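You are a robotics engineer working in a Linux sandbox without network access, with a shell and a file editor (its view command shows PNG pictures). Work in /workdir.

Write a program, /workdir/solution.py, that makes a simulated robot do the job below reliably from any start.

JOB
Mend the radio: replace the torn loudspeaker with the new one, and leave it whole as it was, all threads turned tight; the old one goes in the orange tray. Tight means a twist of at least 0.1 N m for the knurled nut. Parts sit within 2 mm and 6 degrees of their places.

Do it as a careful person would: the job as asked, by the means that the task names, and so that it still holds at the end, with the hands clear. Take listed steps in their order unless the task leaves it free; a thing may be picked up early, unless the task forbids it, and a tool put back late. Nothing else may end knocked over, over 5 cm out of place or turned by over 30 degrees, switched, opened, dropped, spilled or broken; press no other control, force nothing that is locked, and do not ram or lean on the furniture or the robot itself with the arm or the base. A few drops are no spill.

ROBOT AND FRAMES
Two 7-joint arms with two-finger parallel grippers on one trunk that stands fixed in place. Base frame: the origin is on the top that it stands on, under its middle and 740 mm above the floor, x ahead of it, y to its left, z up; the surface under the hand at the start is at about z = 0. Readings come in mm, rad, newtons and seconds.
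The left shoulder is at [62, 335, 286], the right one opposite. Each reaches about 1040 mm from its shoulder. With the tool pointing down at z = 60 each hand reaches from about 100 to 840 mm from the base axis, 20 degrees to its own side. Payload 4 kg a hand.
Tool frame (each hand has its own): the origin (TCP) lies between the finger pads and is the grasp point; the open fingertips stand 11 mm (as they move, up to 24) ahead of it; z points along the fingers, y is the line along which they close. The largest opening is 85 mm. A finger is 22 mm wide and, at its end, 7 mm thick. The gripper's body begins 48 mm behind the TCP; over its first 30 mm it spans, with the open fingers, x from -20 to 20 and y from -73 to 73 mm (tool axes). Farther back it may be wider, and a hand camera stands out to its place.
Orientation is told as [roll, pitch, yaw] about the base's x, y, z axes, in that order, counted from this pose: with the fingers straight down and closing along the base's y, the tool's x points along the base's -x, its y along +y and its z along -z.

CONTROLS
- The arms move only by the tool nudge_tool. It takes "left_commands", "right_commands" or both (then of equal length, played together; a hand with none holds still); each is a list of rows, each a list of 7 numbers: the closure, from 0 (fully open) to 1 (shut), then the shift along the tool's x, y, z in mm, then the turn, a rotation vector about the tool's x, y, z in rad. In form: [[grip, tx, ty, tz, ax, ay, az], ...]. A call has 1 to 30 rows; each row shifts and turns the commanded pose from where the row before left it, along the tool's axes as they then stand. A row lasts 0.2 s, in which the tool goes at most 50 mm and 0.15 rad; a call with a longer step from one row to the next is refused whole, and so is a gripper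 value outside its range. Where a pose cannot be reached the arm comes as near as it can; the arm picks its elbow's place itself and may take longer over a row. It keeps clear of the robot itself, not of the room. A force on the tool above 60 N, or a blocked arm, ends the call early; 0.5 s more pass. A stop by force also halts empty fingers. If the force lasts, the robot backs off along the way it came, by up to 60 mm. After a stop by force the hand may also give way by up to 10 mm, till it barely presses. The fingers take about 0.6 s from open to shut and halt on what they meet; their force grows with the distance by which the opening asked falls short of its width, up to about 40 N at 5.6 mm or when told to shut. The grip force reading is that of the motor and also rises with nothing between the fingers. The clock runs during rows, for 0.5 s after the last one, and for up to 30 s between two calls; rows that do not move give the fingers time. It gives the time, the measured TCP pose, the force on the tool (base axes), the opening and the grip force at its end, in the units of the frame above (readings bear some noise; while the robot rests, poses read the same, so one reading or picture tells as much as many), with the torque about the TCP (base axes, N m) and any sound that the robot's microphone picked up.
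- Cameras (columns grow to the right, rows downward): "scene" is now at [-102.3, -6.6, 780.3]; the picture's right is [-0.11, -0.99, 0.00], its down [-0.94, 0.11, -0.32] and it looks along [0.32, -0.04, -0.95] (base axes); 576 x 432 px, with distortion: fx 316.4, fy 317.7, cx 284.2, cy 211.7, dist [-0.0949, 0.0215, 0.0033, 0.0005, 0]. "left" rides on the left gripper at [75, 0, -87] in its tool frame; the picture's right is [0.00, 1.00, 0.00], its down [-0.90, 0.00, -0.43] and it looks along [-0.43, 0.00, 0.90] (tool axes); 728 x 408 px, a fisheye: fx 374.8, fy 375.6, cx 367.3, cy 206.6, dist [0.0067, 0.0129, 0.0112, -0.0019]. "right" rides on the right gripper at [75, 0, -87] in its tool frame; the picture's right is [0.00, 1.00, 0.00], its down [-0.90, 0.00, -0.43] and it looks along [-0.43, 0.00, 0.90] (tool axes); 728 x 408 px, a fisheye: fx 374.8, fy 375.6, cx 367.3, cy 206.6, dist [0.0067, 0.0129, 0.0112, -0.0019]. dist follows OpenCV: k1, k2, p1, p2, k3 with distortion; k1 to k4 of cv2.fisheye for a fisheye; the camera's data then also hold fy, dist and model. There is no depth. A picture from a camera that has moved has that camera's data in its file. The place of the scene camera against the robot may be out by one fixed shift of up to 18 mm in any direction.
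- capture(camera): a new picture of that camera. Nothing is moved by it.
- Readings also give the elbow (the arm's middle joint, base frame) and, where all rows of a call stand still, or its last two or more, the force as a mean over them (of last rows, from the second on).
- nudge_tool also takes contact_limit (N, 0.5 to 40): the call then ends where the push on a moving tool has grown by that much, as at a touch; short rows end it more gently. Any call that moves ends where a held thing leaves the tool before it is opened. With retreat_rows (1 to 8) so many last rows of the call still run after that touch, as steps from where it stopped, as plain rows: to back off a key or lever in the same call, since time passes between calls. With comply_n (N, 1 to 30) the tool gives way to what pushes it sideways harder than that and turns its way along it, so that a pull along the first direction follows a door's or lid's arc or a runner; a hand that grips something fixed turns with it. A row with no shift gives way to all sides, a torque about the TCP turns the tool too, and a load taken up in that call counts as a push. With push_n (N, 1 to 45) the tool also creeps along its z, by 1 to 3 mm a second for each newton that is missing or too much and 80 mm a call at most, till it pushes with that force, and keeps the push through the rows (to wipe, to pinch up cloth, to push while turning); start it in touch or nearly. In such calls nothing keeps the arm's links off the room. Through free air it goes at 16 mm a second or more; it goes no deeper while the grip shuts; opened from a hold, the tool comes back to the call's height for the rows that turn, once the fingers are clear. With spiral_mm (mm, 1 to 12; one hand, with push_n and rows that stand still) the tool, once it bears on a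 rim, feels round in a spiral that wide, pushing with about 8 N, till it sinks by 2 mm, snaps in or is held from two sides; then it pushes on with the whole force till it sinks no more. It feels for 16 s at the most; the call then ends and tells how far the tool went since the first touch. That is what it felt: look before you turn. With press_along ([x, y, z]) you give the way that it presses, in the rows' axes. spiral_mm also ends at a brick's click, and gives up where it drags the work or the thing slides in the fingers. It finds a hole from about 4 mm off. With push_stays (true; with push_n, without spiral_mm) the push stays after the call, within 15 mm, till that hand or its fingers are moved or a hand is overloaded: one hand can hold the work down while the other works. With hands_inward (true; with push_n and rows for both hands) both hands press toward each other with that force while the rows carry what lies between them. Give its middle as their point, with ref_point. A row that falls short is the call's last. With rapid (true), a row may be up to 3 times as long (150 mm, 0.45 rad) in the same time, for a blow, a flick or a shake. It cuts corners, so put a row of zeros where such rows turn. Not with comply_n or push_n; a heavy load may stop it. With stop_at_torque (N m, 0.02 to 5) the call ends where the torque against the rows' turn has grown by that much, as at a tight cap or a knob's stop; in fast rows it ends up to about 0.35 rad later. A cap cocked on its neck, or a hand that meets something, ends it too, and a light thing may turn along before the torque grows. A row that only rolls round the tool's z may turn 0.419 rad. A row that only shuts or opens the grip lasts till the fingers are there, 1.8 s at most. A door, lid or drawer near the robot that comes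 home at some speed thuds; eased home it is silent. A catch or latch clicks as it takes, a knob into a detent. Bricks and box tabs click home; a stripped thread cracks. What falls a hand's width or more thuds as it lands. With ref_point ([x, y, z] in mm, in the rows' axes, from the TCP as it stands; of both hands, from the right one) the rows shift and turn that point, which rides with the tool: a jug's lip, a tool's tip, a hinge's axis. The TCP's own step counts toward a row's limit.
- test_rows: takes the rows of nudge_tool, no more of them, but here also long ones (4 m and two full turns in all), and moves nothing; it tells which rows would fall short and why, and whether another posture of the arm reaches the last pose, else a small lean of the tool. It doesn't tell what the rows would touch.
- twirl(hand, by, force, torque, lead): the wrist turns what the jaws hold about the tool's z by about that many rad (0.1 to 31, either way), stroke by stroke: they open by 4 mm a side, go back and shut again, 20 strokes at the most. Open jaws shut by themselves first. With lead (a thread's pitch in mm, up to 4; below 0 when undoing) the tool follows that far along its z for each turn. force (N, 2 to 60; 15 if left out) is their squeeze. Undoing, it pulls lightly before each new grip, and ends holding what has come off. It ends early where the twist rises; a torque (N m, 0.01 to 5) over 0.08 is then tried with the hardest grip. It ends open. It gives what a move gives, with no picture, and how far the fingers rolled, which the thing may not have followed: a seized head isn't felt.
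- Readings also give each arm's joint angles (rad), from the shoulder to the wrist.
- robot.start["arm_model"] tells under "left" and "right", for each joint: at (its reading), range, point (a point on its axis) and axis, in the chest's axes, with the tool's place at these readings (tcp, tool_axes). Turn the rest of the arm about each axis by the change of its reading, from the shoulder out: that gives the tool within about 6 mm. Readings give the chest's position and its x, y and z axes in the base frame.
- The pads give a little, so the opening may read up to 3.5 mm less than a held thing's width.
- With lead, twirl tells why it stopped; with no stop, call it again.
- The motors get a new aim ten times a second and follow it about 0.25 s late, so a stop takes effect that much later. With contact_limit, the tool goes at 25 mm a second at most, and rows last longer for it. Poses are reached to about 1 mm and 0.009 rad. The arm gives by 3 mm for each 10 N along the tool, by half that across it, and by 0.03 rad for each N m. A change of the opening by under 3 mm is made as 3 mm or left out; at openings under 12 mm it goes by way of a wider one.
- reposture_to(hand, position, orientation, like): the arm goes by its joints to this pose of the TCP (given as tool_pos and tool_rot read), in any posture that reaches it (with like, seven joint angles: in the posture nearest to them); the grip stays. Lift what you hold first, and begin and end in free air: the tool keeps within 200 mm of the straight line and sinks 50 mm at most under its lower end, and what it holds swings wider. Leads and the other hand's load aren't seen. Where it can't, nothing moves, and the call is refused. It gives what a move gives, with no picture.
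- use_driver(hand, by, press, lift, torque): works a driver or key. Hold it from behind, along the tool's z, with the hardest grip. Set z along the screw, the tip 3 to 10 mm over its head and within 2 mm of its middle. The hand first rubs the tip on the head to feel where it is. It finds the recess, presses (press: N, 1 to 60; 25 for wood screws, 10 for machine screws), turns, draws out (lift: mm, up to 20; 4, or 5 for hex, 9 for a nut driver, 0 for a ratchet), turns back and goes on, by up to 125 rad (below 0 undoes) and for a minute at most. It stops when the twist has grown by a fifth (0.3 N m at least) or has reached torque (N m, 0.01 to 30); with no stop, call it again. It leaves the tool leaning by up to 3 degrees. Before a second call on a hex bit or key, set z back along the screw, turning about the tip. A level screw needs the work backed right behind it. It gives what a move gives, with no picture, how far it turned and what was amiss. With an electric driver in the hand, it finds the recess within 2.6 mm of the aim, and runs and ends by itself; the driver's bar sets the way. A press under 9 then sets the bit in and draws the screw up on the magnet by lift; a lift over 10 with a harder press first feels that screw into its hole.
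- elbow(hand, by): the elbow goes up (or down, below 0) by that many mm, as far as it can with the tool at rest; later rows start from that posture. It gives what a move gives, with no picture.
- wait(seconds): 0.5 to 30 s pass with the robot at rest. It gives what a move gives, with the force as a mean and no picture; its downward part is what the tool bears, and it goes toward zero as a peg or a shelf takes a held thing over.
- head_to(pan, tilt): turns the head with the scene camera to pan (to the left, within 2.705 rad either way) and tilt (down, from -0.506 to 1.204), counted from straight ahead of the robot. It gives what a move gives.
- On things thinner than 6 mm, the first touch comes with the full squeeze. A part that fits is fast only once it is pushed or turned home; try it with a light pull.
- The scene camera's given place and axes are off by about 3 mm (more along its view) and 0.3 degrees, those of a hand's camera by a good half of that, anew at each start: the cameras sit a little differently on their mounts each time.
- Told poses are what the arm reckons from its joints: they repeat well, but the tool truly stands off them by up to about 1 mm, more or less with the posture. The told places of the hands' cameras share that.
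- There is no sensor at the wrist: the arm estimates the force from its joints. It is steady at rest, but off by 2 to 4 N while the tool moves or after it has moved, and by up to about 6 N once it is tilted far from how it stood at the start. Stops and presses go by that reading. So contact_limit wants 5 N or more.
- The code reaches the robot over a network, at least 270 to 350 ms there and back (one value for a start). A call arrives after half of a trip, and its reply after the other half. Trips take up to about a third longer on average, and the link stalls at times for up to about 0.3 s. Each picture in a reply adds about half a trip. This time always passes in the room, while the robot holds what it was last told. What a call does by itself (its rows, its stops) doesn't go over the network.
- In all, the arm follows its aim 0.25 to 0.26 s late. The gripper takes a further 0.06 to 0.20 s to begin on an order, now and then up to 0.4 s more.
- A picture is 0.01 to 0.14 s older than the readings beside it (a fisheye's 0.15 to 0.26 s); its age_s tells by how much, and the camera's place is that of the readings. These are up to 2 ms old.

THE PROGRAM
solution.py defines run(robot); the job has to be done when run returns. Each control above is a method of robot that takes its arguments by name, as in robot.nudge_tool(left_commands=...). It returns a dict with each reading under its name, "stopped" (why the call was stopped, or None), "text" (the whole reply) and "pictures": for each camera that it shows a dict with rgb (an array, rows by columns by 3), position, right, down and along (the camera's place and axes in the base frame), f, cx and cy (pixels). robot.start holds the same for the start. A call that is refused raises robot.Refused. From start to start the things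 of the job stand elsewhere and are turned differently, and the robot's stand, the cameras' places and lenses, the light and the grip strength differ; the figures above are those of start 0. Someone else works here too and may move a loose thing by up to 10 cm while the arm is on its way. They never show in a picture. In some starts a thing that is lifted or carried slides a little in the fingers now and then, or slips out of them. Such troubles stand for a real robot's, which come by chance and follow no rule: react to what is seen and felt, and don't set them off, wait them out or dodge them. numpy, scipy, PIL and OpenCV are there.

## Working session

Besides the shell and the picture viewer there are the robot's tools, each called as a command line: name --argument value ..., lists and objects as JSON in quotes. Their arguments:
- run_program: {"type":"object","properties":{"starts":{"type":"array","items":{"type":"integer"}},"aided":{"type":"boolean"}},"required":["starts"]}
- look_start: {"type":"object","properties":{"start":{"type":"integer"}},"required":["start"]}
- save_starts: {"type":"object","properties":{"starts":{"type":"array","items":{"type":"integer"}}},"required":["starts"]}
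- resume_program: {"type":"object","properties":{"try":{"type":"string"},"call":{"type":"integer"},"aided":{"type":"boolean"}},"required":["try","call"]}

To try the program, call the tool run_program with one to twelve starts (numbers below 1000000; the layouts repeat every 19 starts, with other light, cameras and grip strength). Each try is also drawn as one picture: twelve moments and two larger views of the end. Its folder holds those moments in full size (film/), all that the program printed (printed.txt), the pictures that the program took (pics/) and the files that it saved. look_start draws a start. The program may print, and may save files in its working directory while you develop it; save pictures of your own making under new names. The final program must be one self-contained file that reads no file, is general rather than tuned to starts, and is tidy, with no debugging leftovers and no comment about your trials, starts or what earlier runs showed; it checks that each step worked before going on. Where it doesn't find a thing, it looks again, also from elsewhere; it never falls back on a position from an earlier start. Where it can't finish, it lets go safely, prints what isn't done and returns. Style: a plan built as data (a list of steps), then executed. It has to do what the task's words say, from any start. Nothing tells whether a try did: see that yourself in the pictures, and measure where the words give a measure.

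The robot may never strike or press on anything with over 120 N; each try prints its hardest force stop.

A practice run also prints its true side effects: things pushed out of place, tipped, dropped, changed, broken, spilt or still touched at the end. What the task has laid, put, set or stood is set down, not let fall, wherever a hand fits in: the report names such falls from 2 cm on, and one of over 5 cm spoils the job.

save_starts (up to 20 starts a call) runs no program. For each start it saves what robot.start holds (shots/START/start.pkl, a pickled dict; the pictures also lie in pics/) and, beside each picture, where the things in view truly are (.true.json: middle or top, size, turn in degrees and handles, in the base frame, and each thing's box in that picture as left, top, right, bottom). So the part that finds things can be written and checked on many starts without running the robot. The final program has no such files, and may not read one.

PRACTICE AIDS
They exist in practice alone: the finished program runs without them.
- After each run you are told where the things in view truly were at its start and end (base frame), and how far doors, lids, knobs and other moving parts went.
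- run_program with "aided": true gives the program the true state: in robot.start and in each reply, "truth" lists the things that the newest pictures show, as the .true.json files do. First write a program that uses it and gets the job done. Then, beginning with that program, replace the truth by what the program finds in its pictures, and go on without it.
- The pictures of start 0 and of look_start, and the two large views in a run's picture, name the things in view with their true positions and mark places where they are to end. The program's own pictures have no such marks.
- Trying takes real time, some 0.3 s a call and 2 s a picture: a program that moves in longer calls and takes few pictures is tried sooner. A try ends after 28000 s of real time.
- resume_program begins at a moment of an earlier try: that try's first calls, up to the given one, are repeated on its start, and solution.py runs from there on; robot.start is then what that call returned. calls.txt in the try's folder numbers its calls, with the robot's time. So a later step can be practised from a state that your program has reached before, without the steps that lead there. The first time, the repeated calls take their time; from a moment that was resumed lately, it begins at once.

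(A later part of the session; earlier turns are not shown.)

```bash
cd /workdir && cat src/e_world.py src/f_plan.py
```

```text
# ---------------------------------------------------------------- where the things are

GAPE = 12.0   # by how much the fingers open wider than what they take or leave


def solids_of(thing, place):
    solids = [box(place, place[3], thing.length, thing.width, place[2], place[2] + thing.height, thing.corner)]
    if thing is RADIO:
        solids += [drum(place[:2] + heading(place[3]) * end * SHAFT, 12, 0, KNOB_TOP) for end in SHAFTS]
    return solids


def spheres_of(thing):
    """Spheres round the thing's sides, in its own frame."""
    radius = min(thing.height / 2, 20.0)
    a, b = thing.length / 2 - radius, thing.width / 2 - radius
    ring = [(a, b, radius), (-a, b, radius), (-a, -b, radius), (a, -b, radius)]
    centres = np.vstack([rod(ring[i - 1], ring[i], 1.6 * radius)[1:, :3] for i in range(4)])
    knobs = [(end * SHAFT, 0, KNOB_TOP - 6, 6) for end in SHAFTS if thing is RADIO]
    return np.vstack([np.c_[centres, np.full(len(centres), radius)], *knobs])


def in_frame_of(place, points):
    return (np.asarray(points)[..., :3] - place[:3]) @ turn_z(place[3])


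def gap_to_leaflet(spheres, place):
    """The leaflet is a wedge: its place is the middle of its foot, and it leans back toward its own y."""
    along, back, up = np.moveaxis(in_frame_of(place, spheres), -1, 0)
    ahead = (up * LEAFLET_LEAN - back * LEAFLET.height) / math.hypot(LEAFLET_LEAN, LEAFLET.height)
    across = np.max([ahead, -back, back - LEAFLET.width, up - LEAFLET.height], 0)
    beside = np.abs(along) - LEAFLET.length / 2
    gap = np.hypot(np.maximum(across, 0), np.maximum(beside, 0)) + np.minimum(np.maximum(across, beside), 0)
    return (gap - spheres[..., 3]).min(1)


def apart(thing, a, b):
    """How far the thing's farthest point is from one of two places to the other."""
    return math.dist(a[:2], b[:2]) + (abs(wrap(a[3] - b[3])) * thing.length / 2 if thing.period else 0)


@dataclass(frozen=True)
class World:
    """What is known of the things."""
    places: dict         # of those that stand loose, and spots booked for those that are fitted
    fitted: frozenset    # the parts that sit in the radio
    span: tuple = ()     # from which x to which the table reaches

    def seat(self, part):
        radio = self.places[RADIO]
        return np.array([*(radio[:2] + heading(radio[3]) * part.end * SHAFT), part.seat, radio[3]])

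    def place(self, thing):
        return self.seat(thing) if thing in self.fitted else self.places[thing]

    def lifting(self, thing):
        places = {other: place for other, place in self.places.items() if other is not thing}
        return replace(self, places=places, fitted=self.fitted - {thing})

    def setting(self, thing, place):
        return replace(self, places={**self.places, thing: np.array(place, float)}, fitted=self.fitted - {thing})

    def booking(self, part, place):
        return replace(self, places={**self.places, part: place})

    def unbooked(self):
        return replace(self, places={thing: place for thing, place in self.places.items() if thing not in self.fitted})

    def fitting(self, part):
        return replace(self.lifting(part), fitted=self.fitted | {part})

    def bearer(self, place):
        """The radio or the tray, if the place is in or on it."""
        for thing in (RADIO, TRAY):
            if thing in self.places and place[2] > 1:
                along, across, _ = np.abs(in_frame_of(self.places[thing], place))
                if along < thing.length / 2 and across < thing.width / 2:
                    return thing
        return None

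    def solids(self, without=()):
        if LEAFLET not in self.places:
            return [box((0, 0), 0, 2000, 2000, 0, LEAFLET.height + 20)]
        return [solid for thing, place in self.places.items() if thing not in (LEAFLET, *without)
                for solid in solids_of(thing, place)]

    def hulls(self, without=()):
        """Corners of the loose things, which may hide others."""
        hulls = [corners(solid) for thing, place in self.unbooked().places.items()
                 if thing not in (LEAFLET, *without) for solid in solids_of(thing, place)]
        if LEAFLET in self.places and LEAFLET not in without:
            hulls.append(placed(LEAFLET.outline, self.places[LEAFLET])[:, :3][::4])
        return hulls

    def outline(self, thing):
        """The edges that the thing shows; those of the radio depend on what sits in it."""
        if thing is not RADIO:
            return np.vstack([TRAY.outline, TRAY_RIM]) if thing is TRAY else thing.outline
        if PANEL not in self.fitted:
            return RADIO.outline if self.fitted & {OLD_SPEAKER, NEW_SPEAKER} else np.vstack([RADIO.outline, SOCKET])
        tops = [part for end in SHAFTS for part in [part for part in (KNOBS[end], NUTS[end]) if part in self.fitted][:1]]
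        return np.vstack([placed(part.outline, (part.end * SHAFT, 0, part.seat, 0)) for part in (PANEL, *tops)])


@dataclass(frozen=True, eq=False)
class Hold:
    """How a thing sits in a hand that is tilted about the line along which its fingers close."""
    thing: Thing
    offset: np.ndarray   # of the thing's place from the TCP, in axes that turn with the tool's yaw
    turn: float = 0.0    # the tool's yaw less the thing's
    tilt: float = 0.0

    @staticmethod
    def meant(thing, tilt=0.0, shift=0.0, turn=0.0):
        """The hold with that tilt, and with the thing's middle that far along the pads."""
        depth = tip_depth(thing.width)
        offset = np.array([shift - depth * math.sin(tilt), 0, -thing.bite - depth * math.cos(tilt)])
        return Hold(thing, offset, turn, tilt)

    def seen(self, place, pose):
        """The hold as it is when the thing stands at that place with the tool at that pose."""
        return replace(self, offset=in_frame_of(pose, place), turn=pose[3] - place[3])

    def place(self, pose):
        return np.array([*(pose[:3] + turn_z(pose[3]) @ self.offset), pose[3] - self.turn])

    def pose(self, place, yaw):
        x, y, z = place[:3] - turn_z(yaw) @ self.offset
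        return pose_of((x, y), z, yaw, self.tilt * heading(yaw))

    def spheres(self):
        """The thing's spheres in the tool's frame."""
        spheres = spheres_of(self.thing)
        centres = spheres[:, :3] @ turn_z(-self.turn if self.thing.period else 0).T + self.offset
        return np.c_[centres @ axes_of(pose_of((0, 0), 0, 0, (self.tilt, 0))), spheres[:, 3]]

    def empty(self):
        return hand_spheres(self.thing.width + GAPE)

    def body(self):
        return np.vstack([self.empty(), self.spheres()])


def holds_for(thing):
    """The ways to hold the thing, the plainest first."""
    tilts = (0.0, 0.15, -0.15, 0.3, -0.3, 0.45, -0.45) if thing in (RADIO, OLD_SPEAKER, NEW_SPEAKER) else (0.0,)
    shifts = (0, 20, -20, 40, -40, 60, -60, 75, -75) if thing is RADIO else (0,)
    styles = sorted(itertools.product(tilts, shifts), key=lambda style: 100 * abs(style[0]) + abs(style[1]))
    return [Hold.meant(thing, *style) for style in styles]


# ---------------------------------------------------------------- finding ways

REST_JOINTS = np.array([0.0, -0.03, 0.0, 1.53, 0.0, 1.65, 0.55])
REST_OPENING, LOOK_OPENING = 30.0, 70.0
JOINT_ROOM = np.array([0.25, 0.2, 0.25, 0.05, 0.25, 0.15, 0.25])
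SPARE = 3.0          # mm that a choice keeps in hand for what a closer look may change
HAND_MARGIN, LINK_MARGIN = 6.0, 10.0
PRESS_RISE = 38.0
YAW_STEP = math.pi / 12


@dataclass(frozen=True, eq=False)
class Stance:
    """How an arm stands."""
    arm: Arm
    pose: np.ndarray
    joints: np.ndarray
    body: np.ndarray     # spheres of the hand and of what it holds, in the tool's frame

    def spheres(self, link_margin=0.0):
        links = link_spheres(self.arm.forward(self.joints)[0][None])[0]
        return np.vstack([carried(self.body, self.pose[None])[0], links + (0, 0, 0, link_margin)])


class Space:
    """What an arm has to keep clear of. Slack is the gap to each kind of obstacle less its margin."""

    def __init__(self, world, other, without=(), spare=0.0):
        self.solids, self.leaflet = world.solids(without), world.places.get(LEAFLET)
        self.other, self.spare = other.spheres(LINK_MARGIN), spare
        self.far_wall = max([470.0] + [place[0] + 200 for place in world.places.values()])

    def slack(self, spheres):
        x, y, _, radius = np.moveaxis(spheres, -1, 0)
        walls = np.min([self.far_wall - x, x + 190, 425 - np.abs(y)], 0) - radius
        leaflet = np.full(len(x), np.inf) if self.leaflet is None else gap_to_leaflet(spheres, self.leaflet)
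        return np.c_[gap_to_spheres(spheres, MAST) - 14, gap_to_spheres(spheres, self.other) - HAND_MARGIN,
                     leaflet - 12, walls.min(1)] - self.spare

    def arm_slack(self, frames):
        return self.slack(link_spheres(frames)) - (0, LINK_MARGIN, 0, 0)

    def hand_slack(self, body, poses):
        spheres = carried(body, np.asarray(poses))
        low = gap_to_boxes(spheres, self.solids) - 3, gap_to_boxes(spheres, STAND) - 5
        return np.c_[self.slack(spheres), np.transpose(low) - self.spare]

    def lets_swing(self, start, goal):
        """Whether the arm can go by its joints from one stance to the other."""
        points, _, tcps, axes = zip(*map(start.arm.forward, np.linspace(start.joints, goal.joints, 20)))
        slack = np.c_[self.hand_slack(start.body, list(map(pose_from, tcps, axes))), self.arm_slack(np.array(points))]
        return bool(np.all(slack >= np.minimum(slack[[0, -1]].min(0) - 8, (30, 30, 30, -5, 30, 30, 20, 20, 30, -5))))


def along(start, corners, step, turn):
    """Poses along the straight legs from the start through the corners, leg by leg."""
    return [between(a, b, step, turn) for a, b in zip([start, *corners], corners)]


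def detours(start, goal):
    """Lists of corners that lead from the start to the goal, the quickest first."""
    def over(pose, rise):
        return [raised(pose, rise)] if 0 < rise < 440 - pose[2] else []

    def effort(corners):
        legs = np.abs(np.diff([start, *corners], axis=0))
        return np.sum(np.maximum(np.linalg.norm(legs[:, :3], axis=1), 200 * legs[:, 3:].sum(1)) + 40)

    rises, random = (0, 25, 55, 100, 170, 260), np.random.default_rng(0)
    ways = [over(start, a) + over(goal, b) + [goal] for a in rises for b in rises]
    for _ in range(240):
        middle = (start + goal) / 2
        middle[:2] += random.normal(0, 70, 2)
        middle[2] = np.clip(min(start[2], goal[2]) + random.uniform(-90, 260), min(start[2], goal[2]), 430)
        turn = [np.r_[middle[:3], end[3:]] for end in (start, goal)]
        ways.append(over(start, random.choice(rises[:4])) + [[middle], turn, turn[:1], turn[1:]][random.integers(4)]
                    + over(goal, random.choice(rises[:4])) + [goal])
    return sorted({np.array(way).tobytes(): way for way in ways}.values(), key=effort)


def route(stance, goal, space, then=(), room=JOINT_ROOM):
    """Corners of a free way to the goal from which the arm can go on as told, and its stance there."""
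    arm, start = stance.arm, stance.pose
    ends = space.hand_slack(stance.body, [start, goal])
    if ends[1].min() < -SPARE - 1:
        return None
    hand_need = np.minimum(ends.min(0), (1, 1, 3, 0, 5, 3)) - 1
    arm_need = np.minimum(space.arm_slack(arm.forward(stance.joints)[0][None])[0], 0) - 1
    room = np.minimum(room, arm.room(stance.joints) - 0.02)
    known, tries = {}, 0

    def clear(a, b):
        key = a.tobytes() + b.tobytes()
        if key not in known:
            known[key] = all(np.all(space.hand_slack(stance.body, between(a, b, step, step / 120)) >= hand_need)
                             for step in (50, 10))
        return known[key]

    for corners in detours(start, goal):
        if all(clear(a, b) for a, b in zip([start, *corners], corners)):
            legs = along(start, [*corners, *then], 40, 0.2)
            followed = arm.follow(stance.joints, np.vstack(legs), room)
            if followed and np.all(space.arm_slack(followed[1]) >= arm_need):
                arrival = sum(len(leg) for leg in legs[:len(corners)]) - 1
                return corners, replace(stance, pose=goal, joints=followed[0][arrival])
            tries += 1
            if tries > 25:
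                break
    return None


@dataclass(frozen=True, eq=False)
class Site:
    """How a hand comes down on a thing's place."""
    hand: str
    hold: Hold
    low: np.ndarray
    high: np.ndarray     # where the empty hand comes and goes
    lifted: np.ndarray   # where the loaded hand comes and goes
    cost: float


@dataclass(frozen=True, eq=False)
class Station:
    """How one hand works at a shaft, between two yaws, while the other holds the radio down."""
    hand: str
    yaws: tuple
    press: np.ndarray


def hover_rise(world, place):
    return KNOB_TOP + 7 - place[2] if world.bearer(place) is RADIO else 40.0


def tightness(slack):
    return 1.5 * max(0.0, 12.0 - slack)


class Planner:
    """Chooses hands, grips and places, with the idle arm at its rest."""

    def __init__(self, arms):
        self.arms, self.rests, self.postures = arms, {}, {}
        for hand, arm in arms.items():
            pose = pose_of((360, 320 * SIDE[hand]), 420, 2.62 * SIDE[hand])
            joints = arm.follow(REST_JOINTS, [pose] * 3, 0.0)[0][-1]
            self.rests[hand] = Stance(arm, pose, joints, hand_spheres(REST_OPENING))

    def space(self, world, hand, without=(), spare=SPARE):
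        return Space(world, self.rests[OTHER[hand]], without, spare)

    def posture(self, hand, pose, body, space):
        """The stance in which the arm would come to the pose from its rest, if it can stand so."""
        arm, rest, key = self.arms[hand], self.rests[hand], (hand, *np.round(pose / (3, 3, 3, 0.03, 0.03, 0.03)))
        if key not in self.postures:
            way = np.vstack(along(rest.pose, [at_height(pose, max(pose[2], 260)), pose], 80, 0.4))
            self.postures[key] = arm.follow(rest.joints, way, -np.inf)
        if self.postures[key]:
            joints, frames = self.postures[key]
            if np.all(arm.room(joints[-1]) > 1.3 * JOINT_ROOM) and space.arm_slack(frames[-1:]).min() > 0:
                return Stance(arm, pose, joints[-1], body)
        return None

    def sites(self, world, hand, hold, place, yaws, room=0.0, spare=SPARE):
        """The ways to hold the thing at the place with one of these yaws and that much room round it."""
        bearer = world.bearer(place)
        if not len(yaws) or (hold.tilt and bearer is RADIO):
            return []
        space = self.space(world, hand, (hold.thing, bearer), spare)
        body, rise = hold.body(), hover_rise(world, place)
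        lows = np.array([hold.pose(place, yaw) for yaw in yaws])
        lift = 4.0 if hold.thing is RADIO else rise
        slacks = np.min([space.hand_slack(body if up <= lift else hold.empty(), lows + (0, 0, up, 0, 0, 0)).min(1)
                         for up in {0, lift, rise / 2, rise}], 0)
        if room:
            load = carried(hold.spheres(), lows)
            gaps = [gap_to_boxes(load, space.solids + STAND), gap_to_leaflet(load, space.leaflet),
                    (load[..., 0] - load[..., 3]).min(1) - world.span[0],
                    world.span[1] - (load[..., 0] + load[..., 3]).max(1)]
            slacks[np.min(gaps, 0) < room] = -1
        sites = []
        for low, slack in zip(lows, slacks):
            stance = slack >= 0 and self.posture(hand, low, body, space)
            if stance:
                strain = 40 * np.maximum(0, 3 * JOINT_ROOM - stance.arm.room(stance.joints)).sum()
                sites.append(Site(hand, hold, low, raised(low, rise), raised(low, lift), tightness(slack) + strain))
        return sites

    def yaws(self, world, hand, thing, place, turn=None):
        """The yaws with which the thing can be held at the place, given its turn in the hand."""
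        if turn is not None and thing.keyed:
            return self.arms[hand].yaws(place, place[3] + turn, 2 * math.pi)
        across = thing.period or (world.bearer(place) is RADIO and not thing.end)
        return self.arms[hand].yaws(place, place[3], math.pi if across else YAW_STEP)

    def spots(self, world, hand, hold, near):
        """Sites for setting the held thing aside on the table, spot by spot, the best first."""
        grid = np.array([(x, y, 8.0, hold.thing.width / 2) for x in np.arange(*world.span, 15.0)
                         for y in np.arange(-300.0, 301, 15)])[:, None]
        gaps = np.minimum(gap_to_boxes(grid, world.solids([hold.thing]) + STAND),
                          gap_to_leaflet(grid, world.places[LEAFLET]))
        x, y = grid[:, 0, 0], grid[:, 0, 1]
        shoulder = self.arms[hand].shoulder
        costs = np.hypot(x - near[0], y - near[1]) + 5 * np.maximum(0, 36 - gaps)
        usable = (gaps > 18) & (np.hypot(x - shoulder[0], y - shoulder[1]) > 235)
        for i in sorted(np.flatnonzero(usable), key=lambda i: costs[i]):
            place = np.array([x[i], y[i], 0.0, 0.0])
            yaws = self.arms[hand].yaws(place, 0.0, YAW_STEP * (1 if hold.thing.period else 2))
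            sites = [site for site in self.sites(world, hand, hold, place, yaws, 18.0) if site.cost < tightness(3)]
            if sites:
                yield sites

    def drops(self, world, hand, hold, place, spare=SPARE):
        yaws = self.yaws(world, hand, hold.thing, place, hold.turn)
        return self.sites(world, hand, hold, place, yaws, spare=spare)

    def picks(self, world, hand, hold):
        place = world.place(hold.thing)
        sites = self.sites(world, hand, hold, place, self.yaws(world, hand, hold.thing, place))
        return [replace(site, hold=replace(hold, turn=site.low[3] - place[3])) for site in sites]

    def delivery(self, world, stance, sites, spare=SPARE):
        """The best of the sites to which the loaded hand can go from the stance."""
        space, room = self.space(world, stance.arm.hand, spare=spare), JOINT_ROOM * (1 if spare else 0.6)
        sites = sorted(sites, key=lambda site: site.cost + 3 * abs(site.low[3] - stance.pose[3]))
        return next((site for site in sites[:6] if route(stance, site.lifted, space, [site.low], room)), None)

    def carry(self, world, holds, targets, hands=HANDS):
        """Sites for taking a thing and for leaving it; targets(hand, hold) gives the choice of the latter."""
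        for hold in holds:
            options = []
            for hand in hands:
                drops = None
                for pick in self.picks(world, hand, hold):
                    if drops is None or hold.thing.keyed:
                        drops = targets(hand, pick.hold)
                    if drops:
                        ways = [drop.cost + 3 * abs(drop.low[3] - pick.low[3])
                                + math.dist(drop.low[:2], pick.low[:2]) / 20 for drop in drops]
                        options.append((pick.cost + min(ways), pick, drops))
            for _, pick, drops in sorted(options, key=lambda option: option[0])[:6]:
                empty = replace(self.rests[pick.hand], body=hold.empty())
                way = route(empty, pick.high, self.space(world, pick.hand), [pick.low])
                if way:
                    joints = way[1].arm.follow(way[1].joints, [pick.lifted] * 2, -np.inf)[0][-1]
                    loaded = Stance(way[1].arm, pick.lifted, joints, hold.body())
                    drop = self.delivery(world.lifting(hold.thing), loaded, drops)
                    if drop:
                        return pick, drop
        return None

    def carry_to(self, world, holds, place, hands=HANDS):
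        lifted = world.lifting(holds[0].thing)
        return self.carry(world, holds, lambda hand, hold: self.drops(lifted, hand, hold, place), hands)

    def carry_aside(self, world, holds):
        thing = holds[0].thing
        near = world.places[thing] if thing in world.places else world.seat(thing)
        return self.carry(world, holds, lambda hand, hold: next(self.spots(world, hand, hold, near), []))

    def relay(self, world, holds, place):
        """A carry to a spot on the table from which another grip takes the thing on to the place."""
        def spots(hand, hold):
            return next((sites for sites in itertools.islice(self.spots(world, hand, hold, place), 10)
                         if self.carry_to(world.setting(hold.thing, hold.place(sites[0].low)), holds, place)), [])
        return self.carry(world, holds, spots)

    def lookouts(self, world, hand, xy, z, spare=SPARE):
        """Poses over that point that the open hand can take, by rising yaw."""
        space, body = self.space(world, hand, spare=spare), hand_spheres(LOOK_OPENING)
        poses = [pose_of(xy, z, yaw) for yaw in self.arms[hand].yaws(xy, 0.0, 2 * YAW_STEP)]
        slacks = space.hand_slack(body, poses).min(1)
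        return [pose for pose, slack in zip(poses, slacks) if slack >= 0 and self.posture(hand, pose, body, space)]

    def viewpoints(self, world, xy):
        """Hands and poses for looking at that point from a safe height, each unlike those before it."""
        options = []
        for hand, dx, dy in itertools.product(HANDS, (-60, 0, 60), (-60, 0, 60)):
            for pose in self.lookouts(world, hand, xy + (dx, dy), 165.0, 15.0):
                aim, eye = pose[:2] + 35 * heading(pose[3]), [*(pose[:2] - 75 * heading(pose[3])), pose[2] + 87]
                blocked = gap_to_boxes(rod(eye, (*xy, 20), 25)[None], STAND)[0] < 0
                turn = abs(pose[3] - self.rests[hand].pose[3])
                options.append((math.dist(aim, xy) + 100 * blocked + 5 * turn, hand, pose))
        chosen = []
        for _, hand, pose in sorted(options, key=lambda option: option[0]):
            if all(abs(wrap(pose[3] - other[3])) > 1.2 or math.dist(pose[:2], other[:2]) > 100 for _, other in chosen):
                chosen.append((hand, pose))
        return chosen[:5]

    def presses(self, world, hand, end):
        """Poses in which the shut fingers can hold the radio down beyond its middle, with their costs."""
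        radio, body = world.places[RADIO], hand_spheres(0.0)
        away = radio[3] + (math.pi if end > 0 else 0)
        poses, costs = [], []
        for out, aside in ((34, 0), (42, 0), (34, 13), (34, -13), (44, 13), (44, -13)):
            tip = [*(radio[:2] + out * heading(away) + aside * heading(away + math.pi / 2)), PANEL_TOP]
            for lean, swing, yaw in itertools.product((0.1, 0.22, 0.34, 0.46, 0.58), (-0.7, 0.0, 0.7),
                                                      self.arms[hand].yaws(tip, away, 2 * YAW_STEP)):
                poses.append(pose_of(tip, PANEL_TOP, yaw, lean * heading(away + swing)))
                costs.append(25 * lean + abs(aside) / 4 + 3 * abs(swing))
        poses = np.array(poses)
        poses[:, :3] -= axes_of(poses)[:, :, 2] * tip_depth(0.0)
        spheres = carried(body, poses)
        poses[:, 2] += PANEL_TOP - (spheres[..., 2] - spheres[..., 3]).min(1)
        space = self.space(world, hand, [RADIO])
        space.solids += solids_of(RADIO, radio)[1:]
        slacks = space.hand_slack(body, poses).min(1)
        return poses[slacks >= 0], [cost + tightness(slack) / 2 for cost, slack in zip(costs, slacks) if slack >= 0]

    def stations(self, world, end):
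        """Stations for that shaft, the best first."""
        hold, seat, options = Hold.meant(NUTS[end]), world.seat(NUTS[end]), []
        for hand in (hand for hand in HANDS if SIDE[hand] * (seat[1] - world.places[RADIO][1]) > -15):
            sites = self.sites(world, hand, hold, seat, self.arms[hand].yaws(seat, seat[3], YAW_STEP))
            presses, costs = self.presses(world, OTHER[hand], end) if len(sites) > 6 else ((), ())
            if not len(presses):
                continue
            holders = carried(hand_spheres(0.0), presses)
            gaps = np.array([gap_to_spheres(holders, carried(hold.body(), site.low[None])[0]) for site in sites])
            for steps in (12, 9, 6):
                for i in range(len(sites) - steps):
                    window = sites[i:i + steps + 1]
                    if window[-1].low[3] - window[0].low[3] < (steps + 0.5) * YAW_STEP:
                        own = max(site.cost for site in window) / 2 + (12 - steps)
                        slacks = gaps[i:i + steps + 1].min(0) - HAND_MARGIN - SPARE
                        options += [(own + costs[k] + tightness(slacks[k]) / 2, window, presses[k])
                                    for k in np.flatnonzero(slacks >= 0)]
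        routed = 0
        for _, window, press in sorted(options, key=lambda option: option[0]):
            hand = window[0].hand
            holder = self.posture(OTHER[hand], press, hand_spheres(0.0), self.space(world, OTHER[hand], [RADIO]))
            if not holder:
                continue
            beside = Space(world, holder, [RADIO], SPARE)
            if all(self.posture(hand, site.low, hold.body(), beside) for site in window[::3]):
                station = Station(hand, (window[0].low[3], window[-1].low[3]), press)
                if self.can_man(world, station, window[0], window[-1].low):
                    yield station
                routed += 1
                if routed > 12:
                    return

    def can_man(self, world, station, site, last):
        """Whether both hands can come to the station from their rests."""
        worker = replace(self.rests[station.hand], body=hand_spheres(36.0))
        way = route(worker, site.high, self.space(world, station.hand), [site.low, last])
        holder = replace(self.rests[OTHER[station.hand]], body=hand_spheres(0.0))
        return bool(way and route(holder, raised(station.press, PRESS_RISE), Space(world, way[1], spare=SPARE),
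                                  [station.press]))

    def layout(self, world):
        """The world with spots booked for the large parts, if all can be done with the radio where it is."""
        if not any(self.drops(world, hand, Hold.meant(PANEL, turn=turn), world.seat(PANEL))
                   for hand in HANDS for turn in (0, math.pi)):
            return None
        stations = {}
        for end in SHAFTS:
            stations[end] = next(self.stations(world, end), None)
            if not stations[end]:
                return None
        for part in (part for part in (PANEL, RING) if part in world.fitted):
            carry = self.carry_aside(world, holds_for(part))
            if not carry:
                return None
            world = world.booking(part, carry[1].hold.place(carry[1].low))
        crowded = world
        for part in (part for part in (*KNOBS.values(), *NUTS.values()) if part in world.fitted):
            sites = next(self.spots(crowded, stations[part.end].hand, Hold.meant(part), world.seat(part)), None)
            if not sites:
                return None
            crowded = crowded.booking(part, sites[0].hold.place(sites[0].low))
        return world

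    def benches(self, world):
        """Free places for the radio, its own first and then those that lie best between the two arms."""
        home = world.places[RADIO]
        yield home
        places = np.array([(x, y, 0, home[3] + wrap(yaw - home[3], math.pi)) for x in np.arange(150.0, 300, 8)
                           for y in np.arange(-96.0, 97, 12) for yaw in math.pi / 2 + np.arange(-4, 5) * 0.2])
        hold = Hold.meant(RADIO)
        spheres = carried(hold.spheres(), np.array([hold.pose(place, place[3]) for place in places]))
        gaps = np.minimum(gap_to_boxes(spheres, world.solids([RADIO])),
                          np.min([gap_to_leaflet(spheres, world.places[LEAFLET]) - 12,
                                  world.span[1] + 8 - (spheres[..., 0] + spheres[..., 3]).max(1)], 0))
        costs = (np.hypot(places[:, 0] - 215, places[:, 1]) + 60 * np.abs(wrap(places[:, 3] - math.pi / 2, math.pi))
                 + 3 * np.maximum(0, 22 - gaps))
        yield from places[[i for i in np.argsort(costs) if gaps[i] > 8][:150]]

    def bench(self, world):
        """Where to work on the radio."""
        return next((place for place in self.benches(world) if self.layout(world.setting(RADIO, place))
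                     and (place is world.places[RADIO] or self.carry_to(world, holds_for(RADIO), place))), None)
```

```bash
cd /workdir && cat src/g_rig.py; cat dev/wrap.py dev/mk.sh dev/x1.py dev/lg.py
```

```text
# ---------------------------------------------------------------- the robot

class Slipped(Trouble):
    """A thing has left the hand that held it."""

    def __init__(self, thing, place):
        super().__init__(f"the {thing.name} slipped out of the fingers")
        self.thing, self.place = thing, place


def closure(opening):
    return float(np.clip(1 - opening / 85.0, 0, 1))


class Rig:
    """The robot with its latest readings, what its hands hold, and how its cameras are off their places."""

    def __init__(self, robot):
        self.robot, self.reading = robot, robot.start
        chest = np.array(robot.start["chest position"], float)
        self.arms = {hand: Arm(hand, robot.start["arm_model"][hand], chest) for hand in HANDS}
        self.openings = {hand: self.width(hand) for hand in HANDS}
        self.holds = dict.fromkeys(HANDS)
        self.shifts = {camera: np.zeros(3) for camera in (*HANDS, "scene")}

    def width(self, hand):
        return self.reading[f"{hand}_grip_width"]

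    def lift_force(self, hand):
        return self.reading[f"{hand}_wrist_force"][2]

    def joints(self, hand):
        return np.array(self.reading[f"{hand}_joint angles"], float)

    def heard(self, sound):
        return any(line.startswith("heard") and sound in line for line in self.reading["text"].splitlines())

    def pose(self, hand):
        axes = Rotation.from_euler("xyz", self.reading[f"{hand}_tool_rot"]).as_matrix() @ DOWN
        pose = pose_from(self.reading[f"{hand}_tool_pos"], axes)
        about = self.arms[hand].middle_yaw(pose) - SIDE[hand] * self.joints(hand)[6]
        pose[3] = about + wrap(pose[3] - about)
        return pose

    def stance(self, hand):
        hold = self.holds[hand]
        body = (np.vstack([hand_spheres(self.width(hand)), hold.spheres()]) if hold
                else hand_spheres(self.openings[hand]))
        return Stance(self.arms[hand], self.pose(hand), self.joints(hand), body)

    def send(self, hand, rows, **options):
        """Play the rows; tells whether they were stopped."""
        for i in range(0, len(rows), 30):
            self.reading = self.robot.nudge_tool(**{f"{hand}_commands": rows[i:i + 30]}, **options)
            hold = self.holds[hand]
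            if hold and self.width(hand) < hold.thing.width - 5:
                self.holds[hand] = None
                raise Slipped(hold.thing, hold.place(self.pose(hand)))
            if self.reading["stopped"]:
                return True
        return False

    def play(self, hand, poses, **options):
        poses = np.vstack([self.pose(hand), poses])
        axes, grip = axes_of(poses), closure(self.openings[hand])
        shifts = np.einsum("nji,nj->ni", axes[:-1], np.diff(poses[:, :3], axis=0))
        turns = Rotation.from_matrix(axes[:-1].transpose(0, 2, 1) @ axes[1:]).as_rotvec()
        return self.send(hand, [[grip, *row] for row in np.c_[shifts, turns].tolist()], **options)

    def move(self, hand, corners, leeway=4.0):
        """Go along straight legs through free air, halting at each corner."""
        legs = along(self.pose(hand), corners, 25 if self.holds[hand] else 40, 0.14)
        stopped = self.play(hand, np.vstack([part for leg in legs for part in (leg, leg[-1:])][:-1]))
        miss = self.pose(hand) - corners[-1]
        if stopped or np.linalg.norm(miss[:3]) > leeway or np.linalg.norm(miss[3:]) > 0.06:
            raise Trouble(f"the {hand} hand did not get where it was sent")

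    def rise(self, hand, z):
        self.move(hand, [at_height(self.pose(hand), z)], leeway=15.0)

    def descend(self, hand, goal, beyond=0.0, slow=4.0):
        """Line up over the goal and go down to it and beyond, the last stretch slowly.

        Gives how far above the goal the hand touched, or None. A touch that comes early is tried again."""
        for _ in range(3):
            start = self.pose(hand)
            above, near = at_height(goal, start[2]), at_height(goal, min(goal[2] + slow, start[2]))
            poses = [*along(start, [above, near], 4.5, 0.05), between(near, raised(goal, -beyond), 2.0, 0.05)]
            if not self.play(hand, np.vstack(poses), contact_limit=6.0):
                return None
            if not goal[2] + 2.0 < self.pose(hand)[2] < start[2] - 0.7:
                break
        return self.pose(hand)[2] - goal[2]

    def draw_up(self, hand, z, slow):
        """Go straight up, the first stretch slowly; tells whether nothing held the hand back."""
        start, force = self.pose(hand), self.lift_force(hand)
        near = at_height(start, min(start[2] + slow, z))
        poses = np.vstack([between(start, near, 2.5, 0.05), between(near, at_height(start, z), 5.0, 0.05)])
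        return not self.play(hand, poses, contact_limit=16.0) and self.lift_force(hand) > force - 9

    def push(self, hand, force, rows=4):
        self.send(hand, [[closure(self.openings[hand]), 0, 0, 0, 0, 0, 0]] * rows, push_n=force)

    def jaws(self, hand, opening):
        self.openings[hand] = opening
        self.send(hand, [[closure(opening), 0, 0, 0, 0, 0, 0]])

    def let_go(self, hand):
        self.holds[hand] = None
        self.jaws(hand, self.width(hand) + GAPE)

    def reposture(self, hand, stance):
        self.reading = self.robot.reposture_to(hand=hand, position=stance.pose[:3].tolist(), like=stance.joints.tolist(),
                                               orientation=[0.0, 0.0, float(wrap(stance.pose[3]))])

    def turn_head(self, pan):
        self.reading = self.robot.head_to(pan=pan, tilt=1.204)

    def view(self, camera):
        """A new picture, blind where the robot is in it."""
        shift = self.shifts[camera] if camera == "scene" else axes_of(self.pose(camera)) @ self.shifts[camera]
        view = View(self.robot.capture(camera=camera)["pictures"][camera], shift)
        arms = [replace(self.stance(hand), body=hand_spheres(self.width(hand))).spheres() for hand in HANDS]
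        held = [corners(solids_of(hold.thing, hold.place(self.pose(hand)))[0])
                for hand, hold in self.holds.items() if hold and hand != camera]
        return view.hiding(np.vstack([*arms, MAST[:-1]]), [corners(solid) for solid in STAND] + held)


# ================================================================ dev wrapper
import pickle, time, os, traceback
RESUME = None
STOP = None
THINGS = {t.name: t for t in [*KNOBS.values(), *NUTS.values(), PANEL, RING, OLD_SPEAKER, NEW_SPEAKER, RADIO, TRAY, LEAFLET]}
LOG = open("log.txt", "a", buffering=1)
def f1(v): return "[" + " ".join("%.1f" % x if i < 3 else "%.2f" % x for i, x in enumerate(v)) + "]"
class Spy:
    def __init__(s, robot):
        s.r, s.n, s.Refused, s.start, s.truth, s.pic = robot, 0, robot.Refused, robot.start, [], -1
    def __getattr__(s, name):
        f = getattr(s.r, name)
        def call(**kw):
            s.n += 1
            r = f(**kw)
            if name == "capture":
                s.pic = s.n; s.truth = [t for t in r.get("truth", []) if "centre" in t]
                p = dict(r["pictures"][kw["camera"]]); p["rgb"] = cv2.imencode(".png", p["rgb"])[1]
                pickle.dump({"pic": p, "truth": s.truth}, open("v%03d.pkl" % s.n, "wb"))
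                print(f"{s.n} capture {kw['camera']} " + " | ".join(f"{t['name'].split()[-1]} {t['centre'][0]:.0f},{t['centre'][1]:.0f} z{t['foot_top_z'][0]:.0f} y{t['yaw']:.0f}" + (f" TILT{t['tilt']:.0f}" if t['tilt'] > 1.5 else "") for t in s.truth if t["name"] != "leaflet"), file=LOG)
                return r
            h = kw.get("hand") or ("right" if "right_commands" in kw else "left")
            rows = kw.get(h + "_commands", [])
            ex = [l[:150] for l in r["text"].split("\n") if l and not l.startswith(("left_", "right_", "time", "chest", "head", "pictures", "left joints", "right joints"))]
            opt = {k: v for k, v in kw.items() if k in ("contact_limit", "push_n", "spiral_mm", "stop_at_torque", "comply_n")}
            print(f"{s.n} t{r['time']:.0f} {name[:5]} {h[0]} {len(rows)}r {opt or ''} {f1(r[h+'_tool_pos']+r[h+'_tool_rot'])} F{f1(r[h+'_wrist_force'])} Mz{r[h+'_moment'][2]:.2f} w{r[h+'_grip_width']} q{np.round(r[h+'_joint angles'],1)} {ex or ''}", file=LOG)
            return r
        return call
SPY = None
_best = View.best_match
def best_match(view, thing, outline, place, reach, twist):
    r = _best(view, thing, outline, place, reach, twist)
    print(f"    see {thing.name} r{reach:.0f} guess {f1(place)} -> {f1(r.place)} ({math.degrees(r.place[3]):.1f}) score {r.score:.2f} seen {r.seen:.2f}", file=LOG)
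    pickle.dump((SPY.pic, thing.name, outline, place, reach, twist, view.origin, cv2.imencode(".png", view.clear)[1], r.place, r.score, r.seen), open("matches.pkl", "ab"))
    return r
View.best_match = best_match
def freeze(m):
    return dict(places={t.name: p for t, p in m.world.places.items()}, fitted=[t.name for t in m.world.fitted], span=m.world.span, home=m.home,
                turns={t.name: v for t, v in m.turns.items()}, shifts=m.rig.shifts, openings=m.rig.openings, arm_model=MODEL, chest=CHEST)
def run(robot):
    global SPY, MODEL, CHEST
    SPY = spy = Spy(robot); first = 0
    if RESUME:
        first = RESUME[1]; st = pickle.load(open(f"/workdir/runs/{RESUME[0]}/state{first:02d}.pkl", "rb"))
        spy.start = {**st["reading"], **robot.start, "arm_model": st["arm_model"], "chest position": st["chest"]}; spy.n = st["n"]
    MODEL, CHEST = spy.start["arm_model"], spy.start["chest position"]
    m = Mender(spy)
    if RESUME:
        m.world = World({THINGS[n]: p for n, p in st["places"].items()}, frozenset(THINGS[n] for n in st["fitted"]), st["span"])
        m.home, m.turns, m.rig.shifts, m.rig.openings = st["home"], {THINGS[n]: v for n, v in st["turns"].items()}, st["shifts"], st["openings"]
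    for number, step in enumerate(PLAN):
        if number < first: continue
        if STOP is not None and number >= STOP: return
        reading = {k: v for k, v in m.rig.reading.items() if k not in ("pictures",)}
        pickle.dump({**freeze(m), "n": spy.n, "reading": reading}, open(f"state{number:02d}.pkl", "wb"))
        print(f"== {number} {step[0]} (after call {spy.n}, t {m.rig.reading['time']:.0f})", file=LOG)
        try:
            ok = carry_out(m, spy, *step)
        except Exception:
            print(traceback.format_exc()[-900:]); return
        if step[1] is Mender.calibrate: print("    shifts", {k: f1(v) for k, v in m.rig.shifts.items()}, f1(m.world.places[RADIO]), file=LOG)
        if not ok:
            print("FAILED at", number, step[0], "call", spy.n); return
    print("all done, t", m.rig.reading["time"], "calls", spy.n)
import builtins
def print(*a, **k):
    builtins.print(*a, **k)
    if "file" not in k: builtins.print("!!", *a, file=LOG)
#!/bin/bash
# usage: mk.sh [RESUME python expr] [STOP] [extra file]
cd /workdir; cat src/*.py dev/wrap.py $3 | sed "s|^RESUME = None|RESUME = ${1:-None}|; s|^STOP = None|STOP = ${2:-None}|" > solution.py; python3 -m py_compile solution.py
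def photos(m, points, zs, yaws):
    for xy in points:
        for z in zs:
            poses = m.planner.lookouts(m.world, "left", xy, z)
            for yaw in yaws:
                pose = min(poses, key=lambda p: abs(p[3] - yaw))
                m.alone("left", pose, LOOK_OPENING); m.rig.view("left")
        yaws = yaws[::-1]
def radio_photos(m):
    photos(m, [m.world.seat(p)[:2] for p in (PANEL, *NUTS.values())], [100.0], [0.0, 1.57, 3.14, 4.7])
def part_photos(m, thing):
    photos(m, [m.world.places[thing][:2]], [85.0, 150.0], [0.0, 1.57, 3.14])
def drop(m):
    hand = m.fetch_for(OLD_SPEAKER, m.tray_floor); m.bring_over(hand, m.tray_floor()); m.rig.view(hand); m.set_down(hand, m.tray_floor())
PLAN[11:] = [("a", radio_photos), PLAN[11], ("b", radio_photos), ("t", part_photos, TRAY), ("drop", drop), ("c", radio_photos), ("d", part_photos, NEW_SPEAKER), ("e", part_photos, RING), ("f", part_photos, PANEL)]
import sys,re
"""lg.py run from to [kinds]: compact view of a log"""
run,a,b=sys.argv[1],int(sys.argv[2]),int(sys.argv[3]); only=sys.argv[4] if len(sys.argv)>4 else None
import glob; run='/workdir/runs/'+run.replace('_','_start'); n=0
for l in open(run+'/log.txt'):
    m=re.match(r'(\d+) ',l)
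    if m: n=int(m.group(1))
    if not a<=n<=b: continue
    l=l.rstrip()
    if only=='s' and m and 'capture' not in l: continue
    l=re.sub(r"\[.stopped in row (\d+) \(\w+ hand\): the force on the tool changed by as much.*",r'TOUCH\1',l)
    l=re.sub(r" q\[[^\]]*\]",'',l); l=l.replace("{'contact_limit': ",'cl').replace('.0}','').replace('-0.00','0').replace('0.00','0').replace('nudge ','')
    if 'capture' in l:
        l=re.sub(r' \| (nut|knob) [^|]*','',l) if only!='k' else l
    print(l[:200])
```

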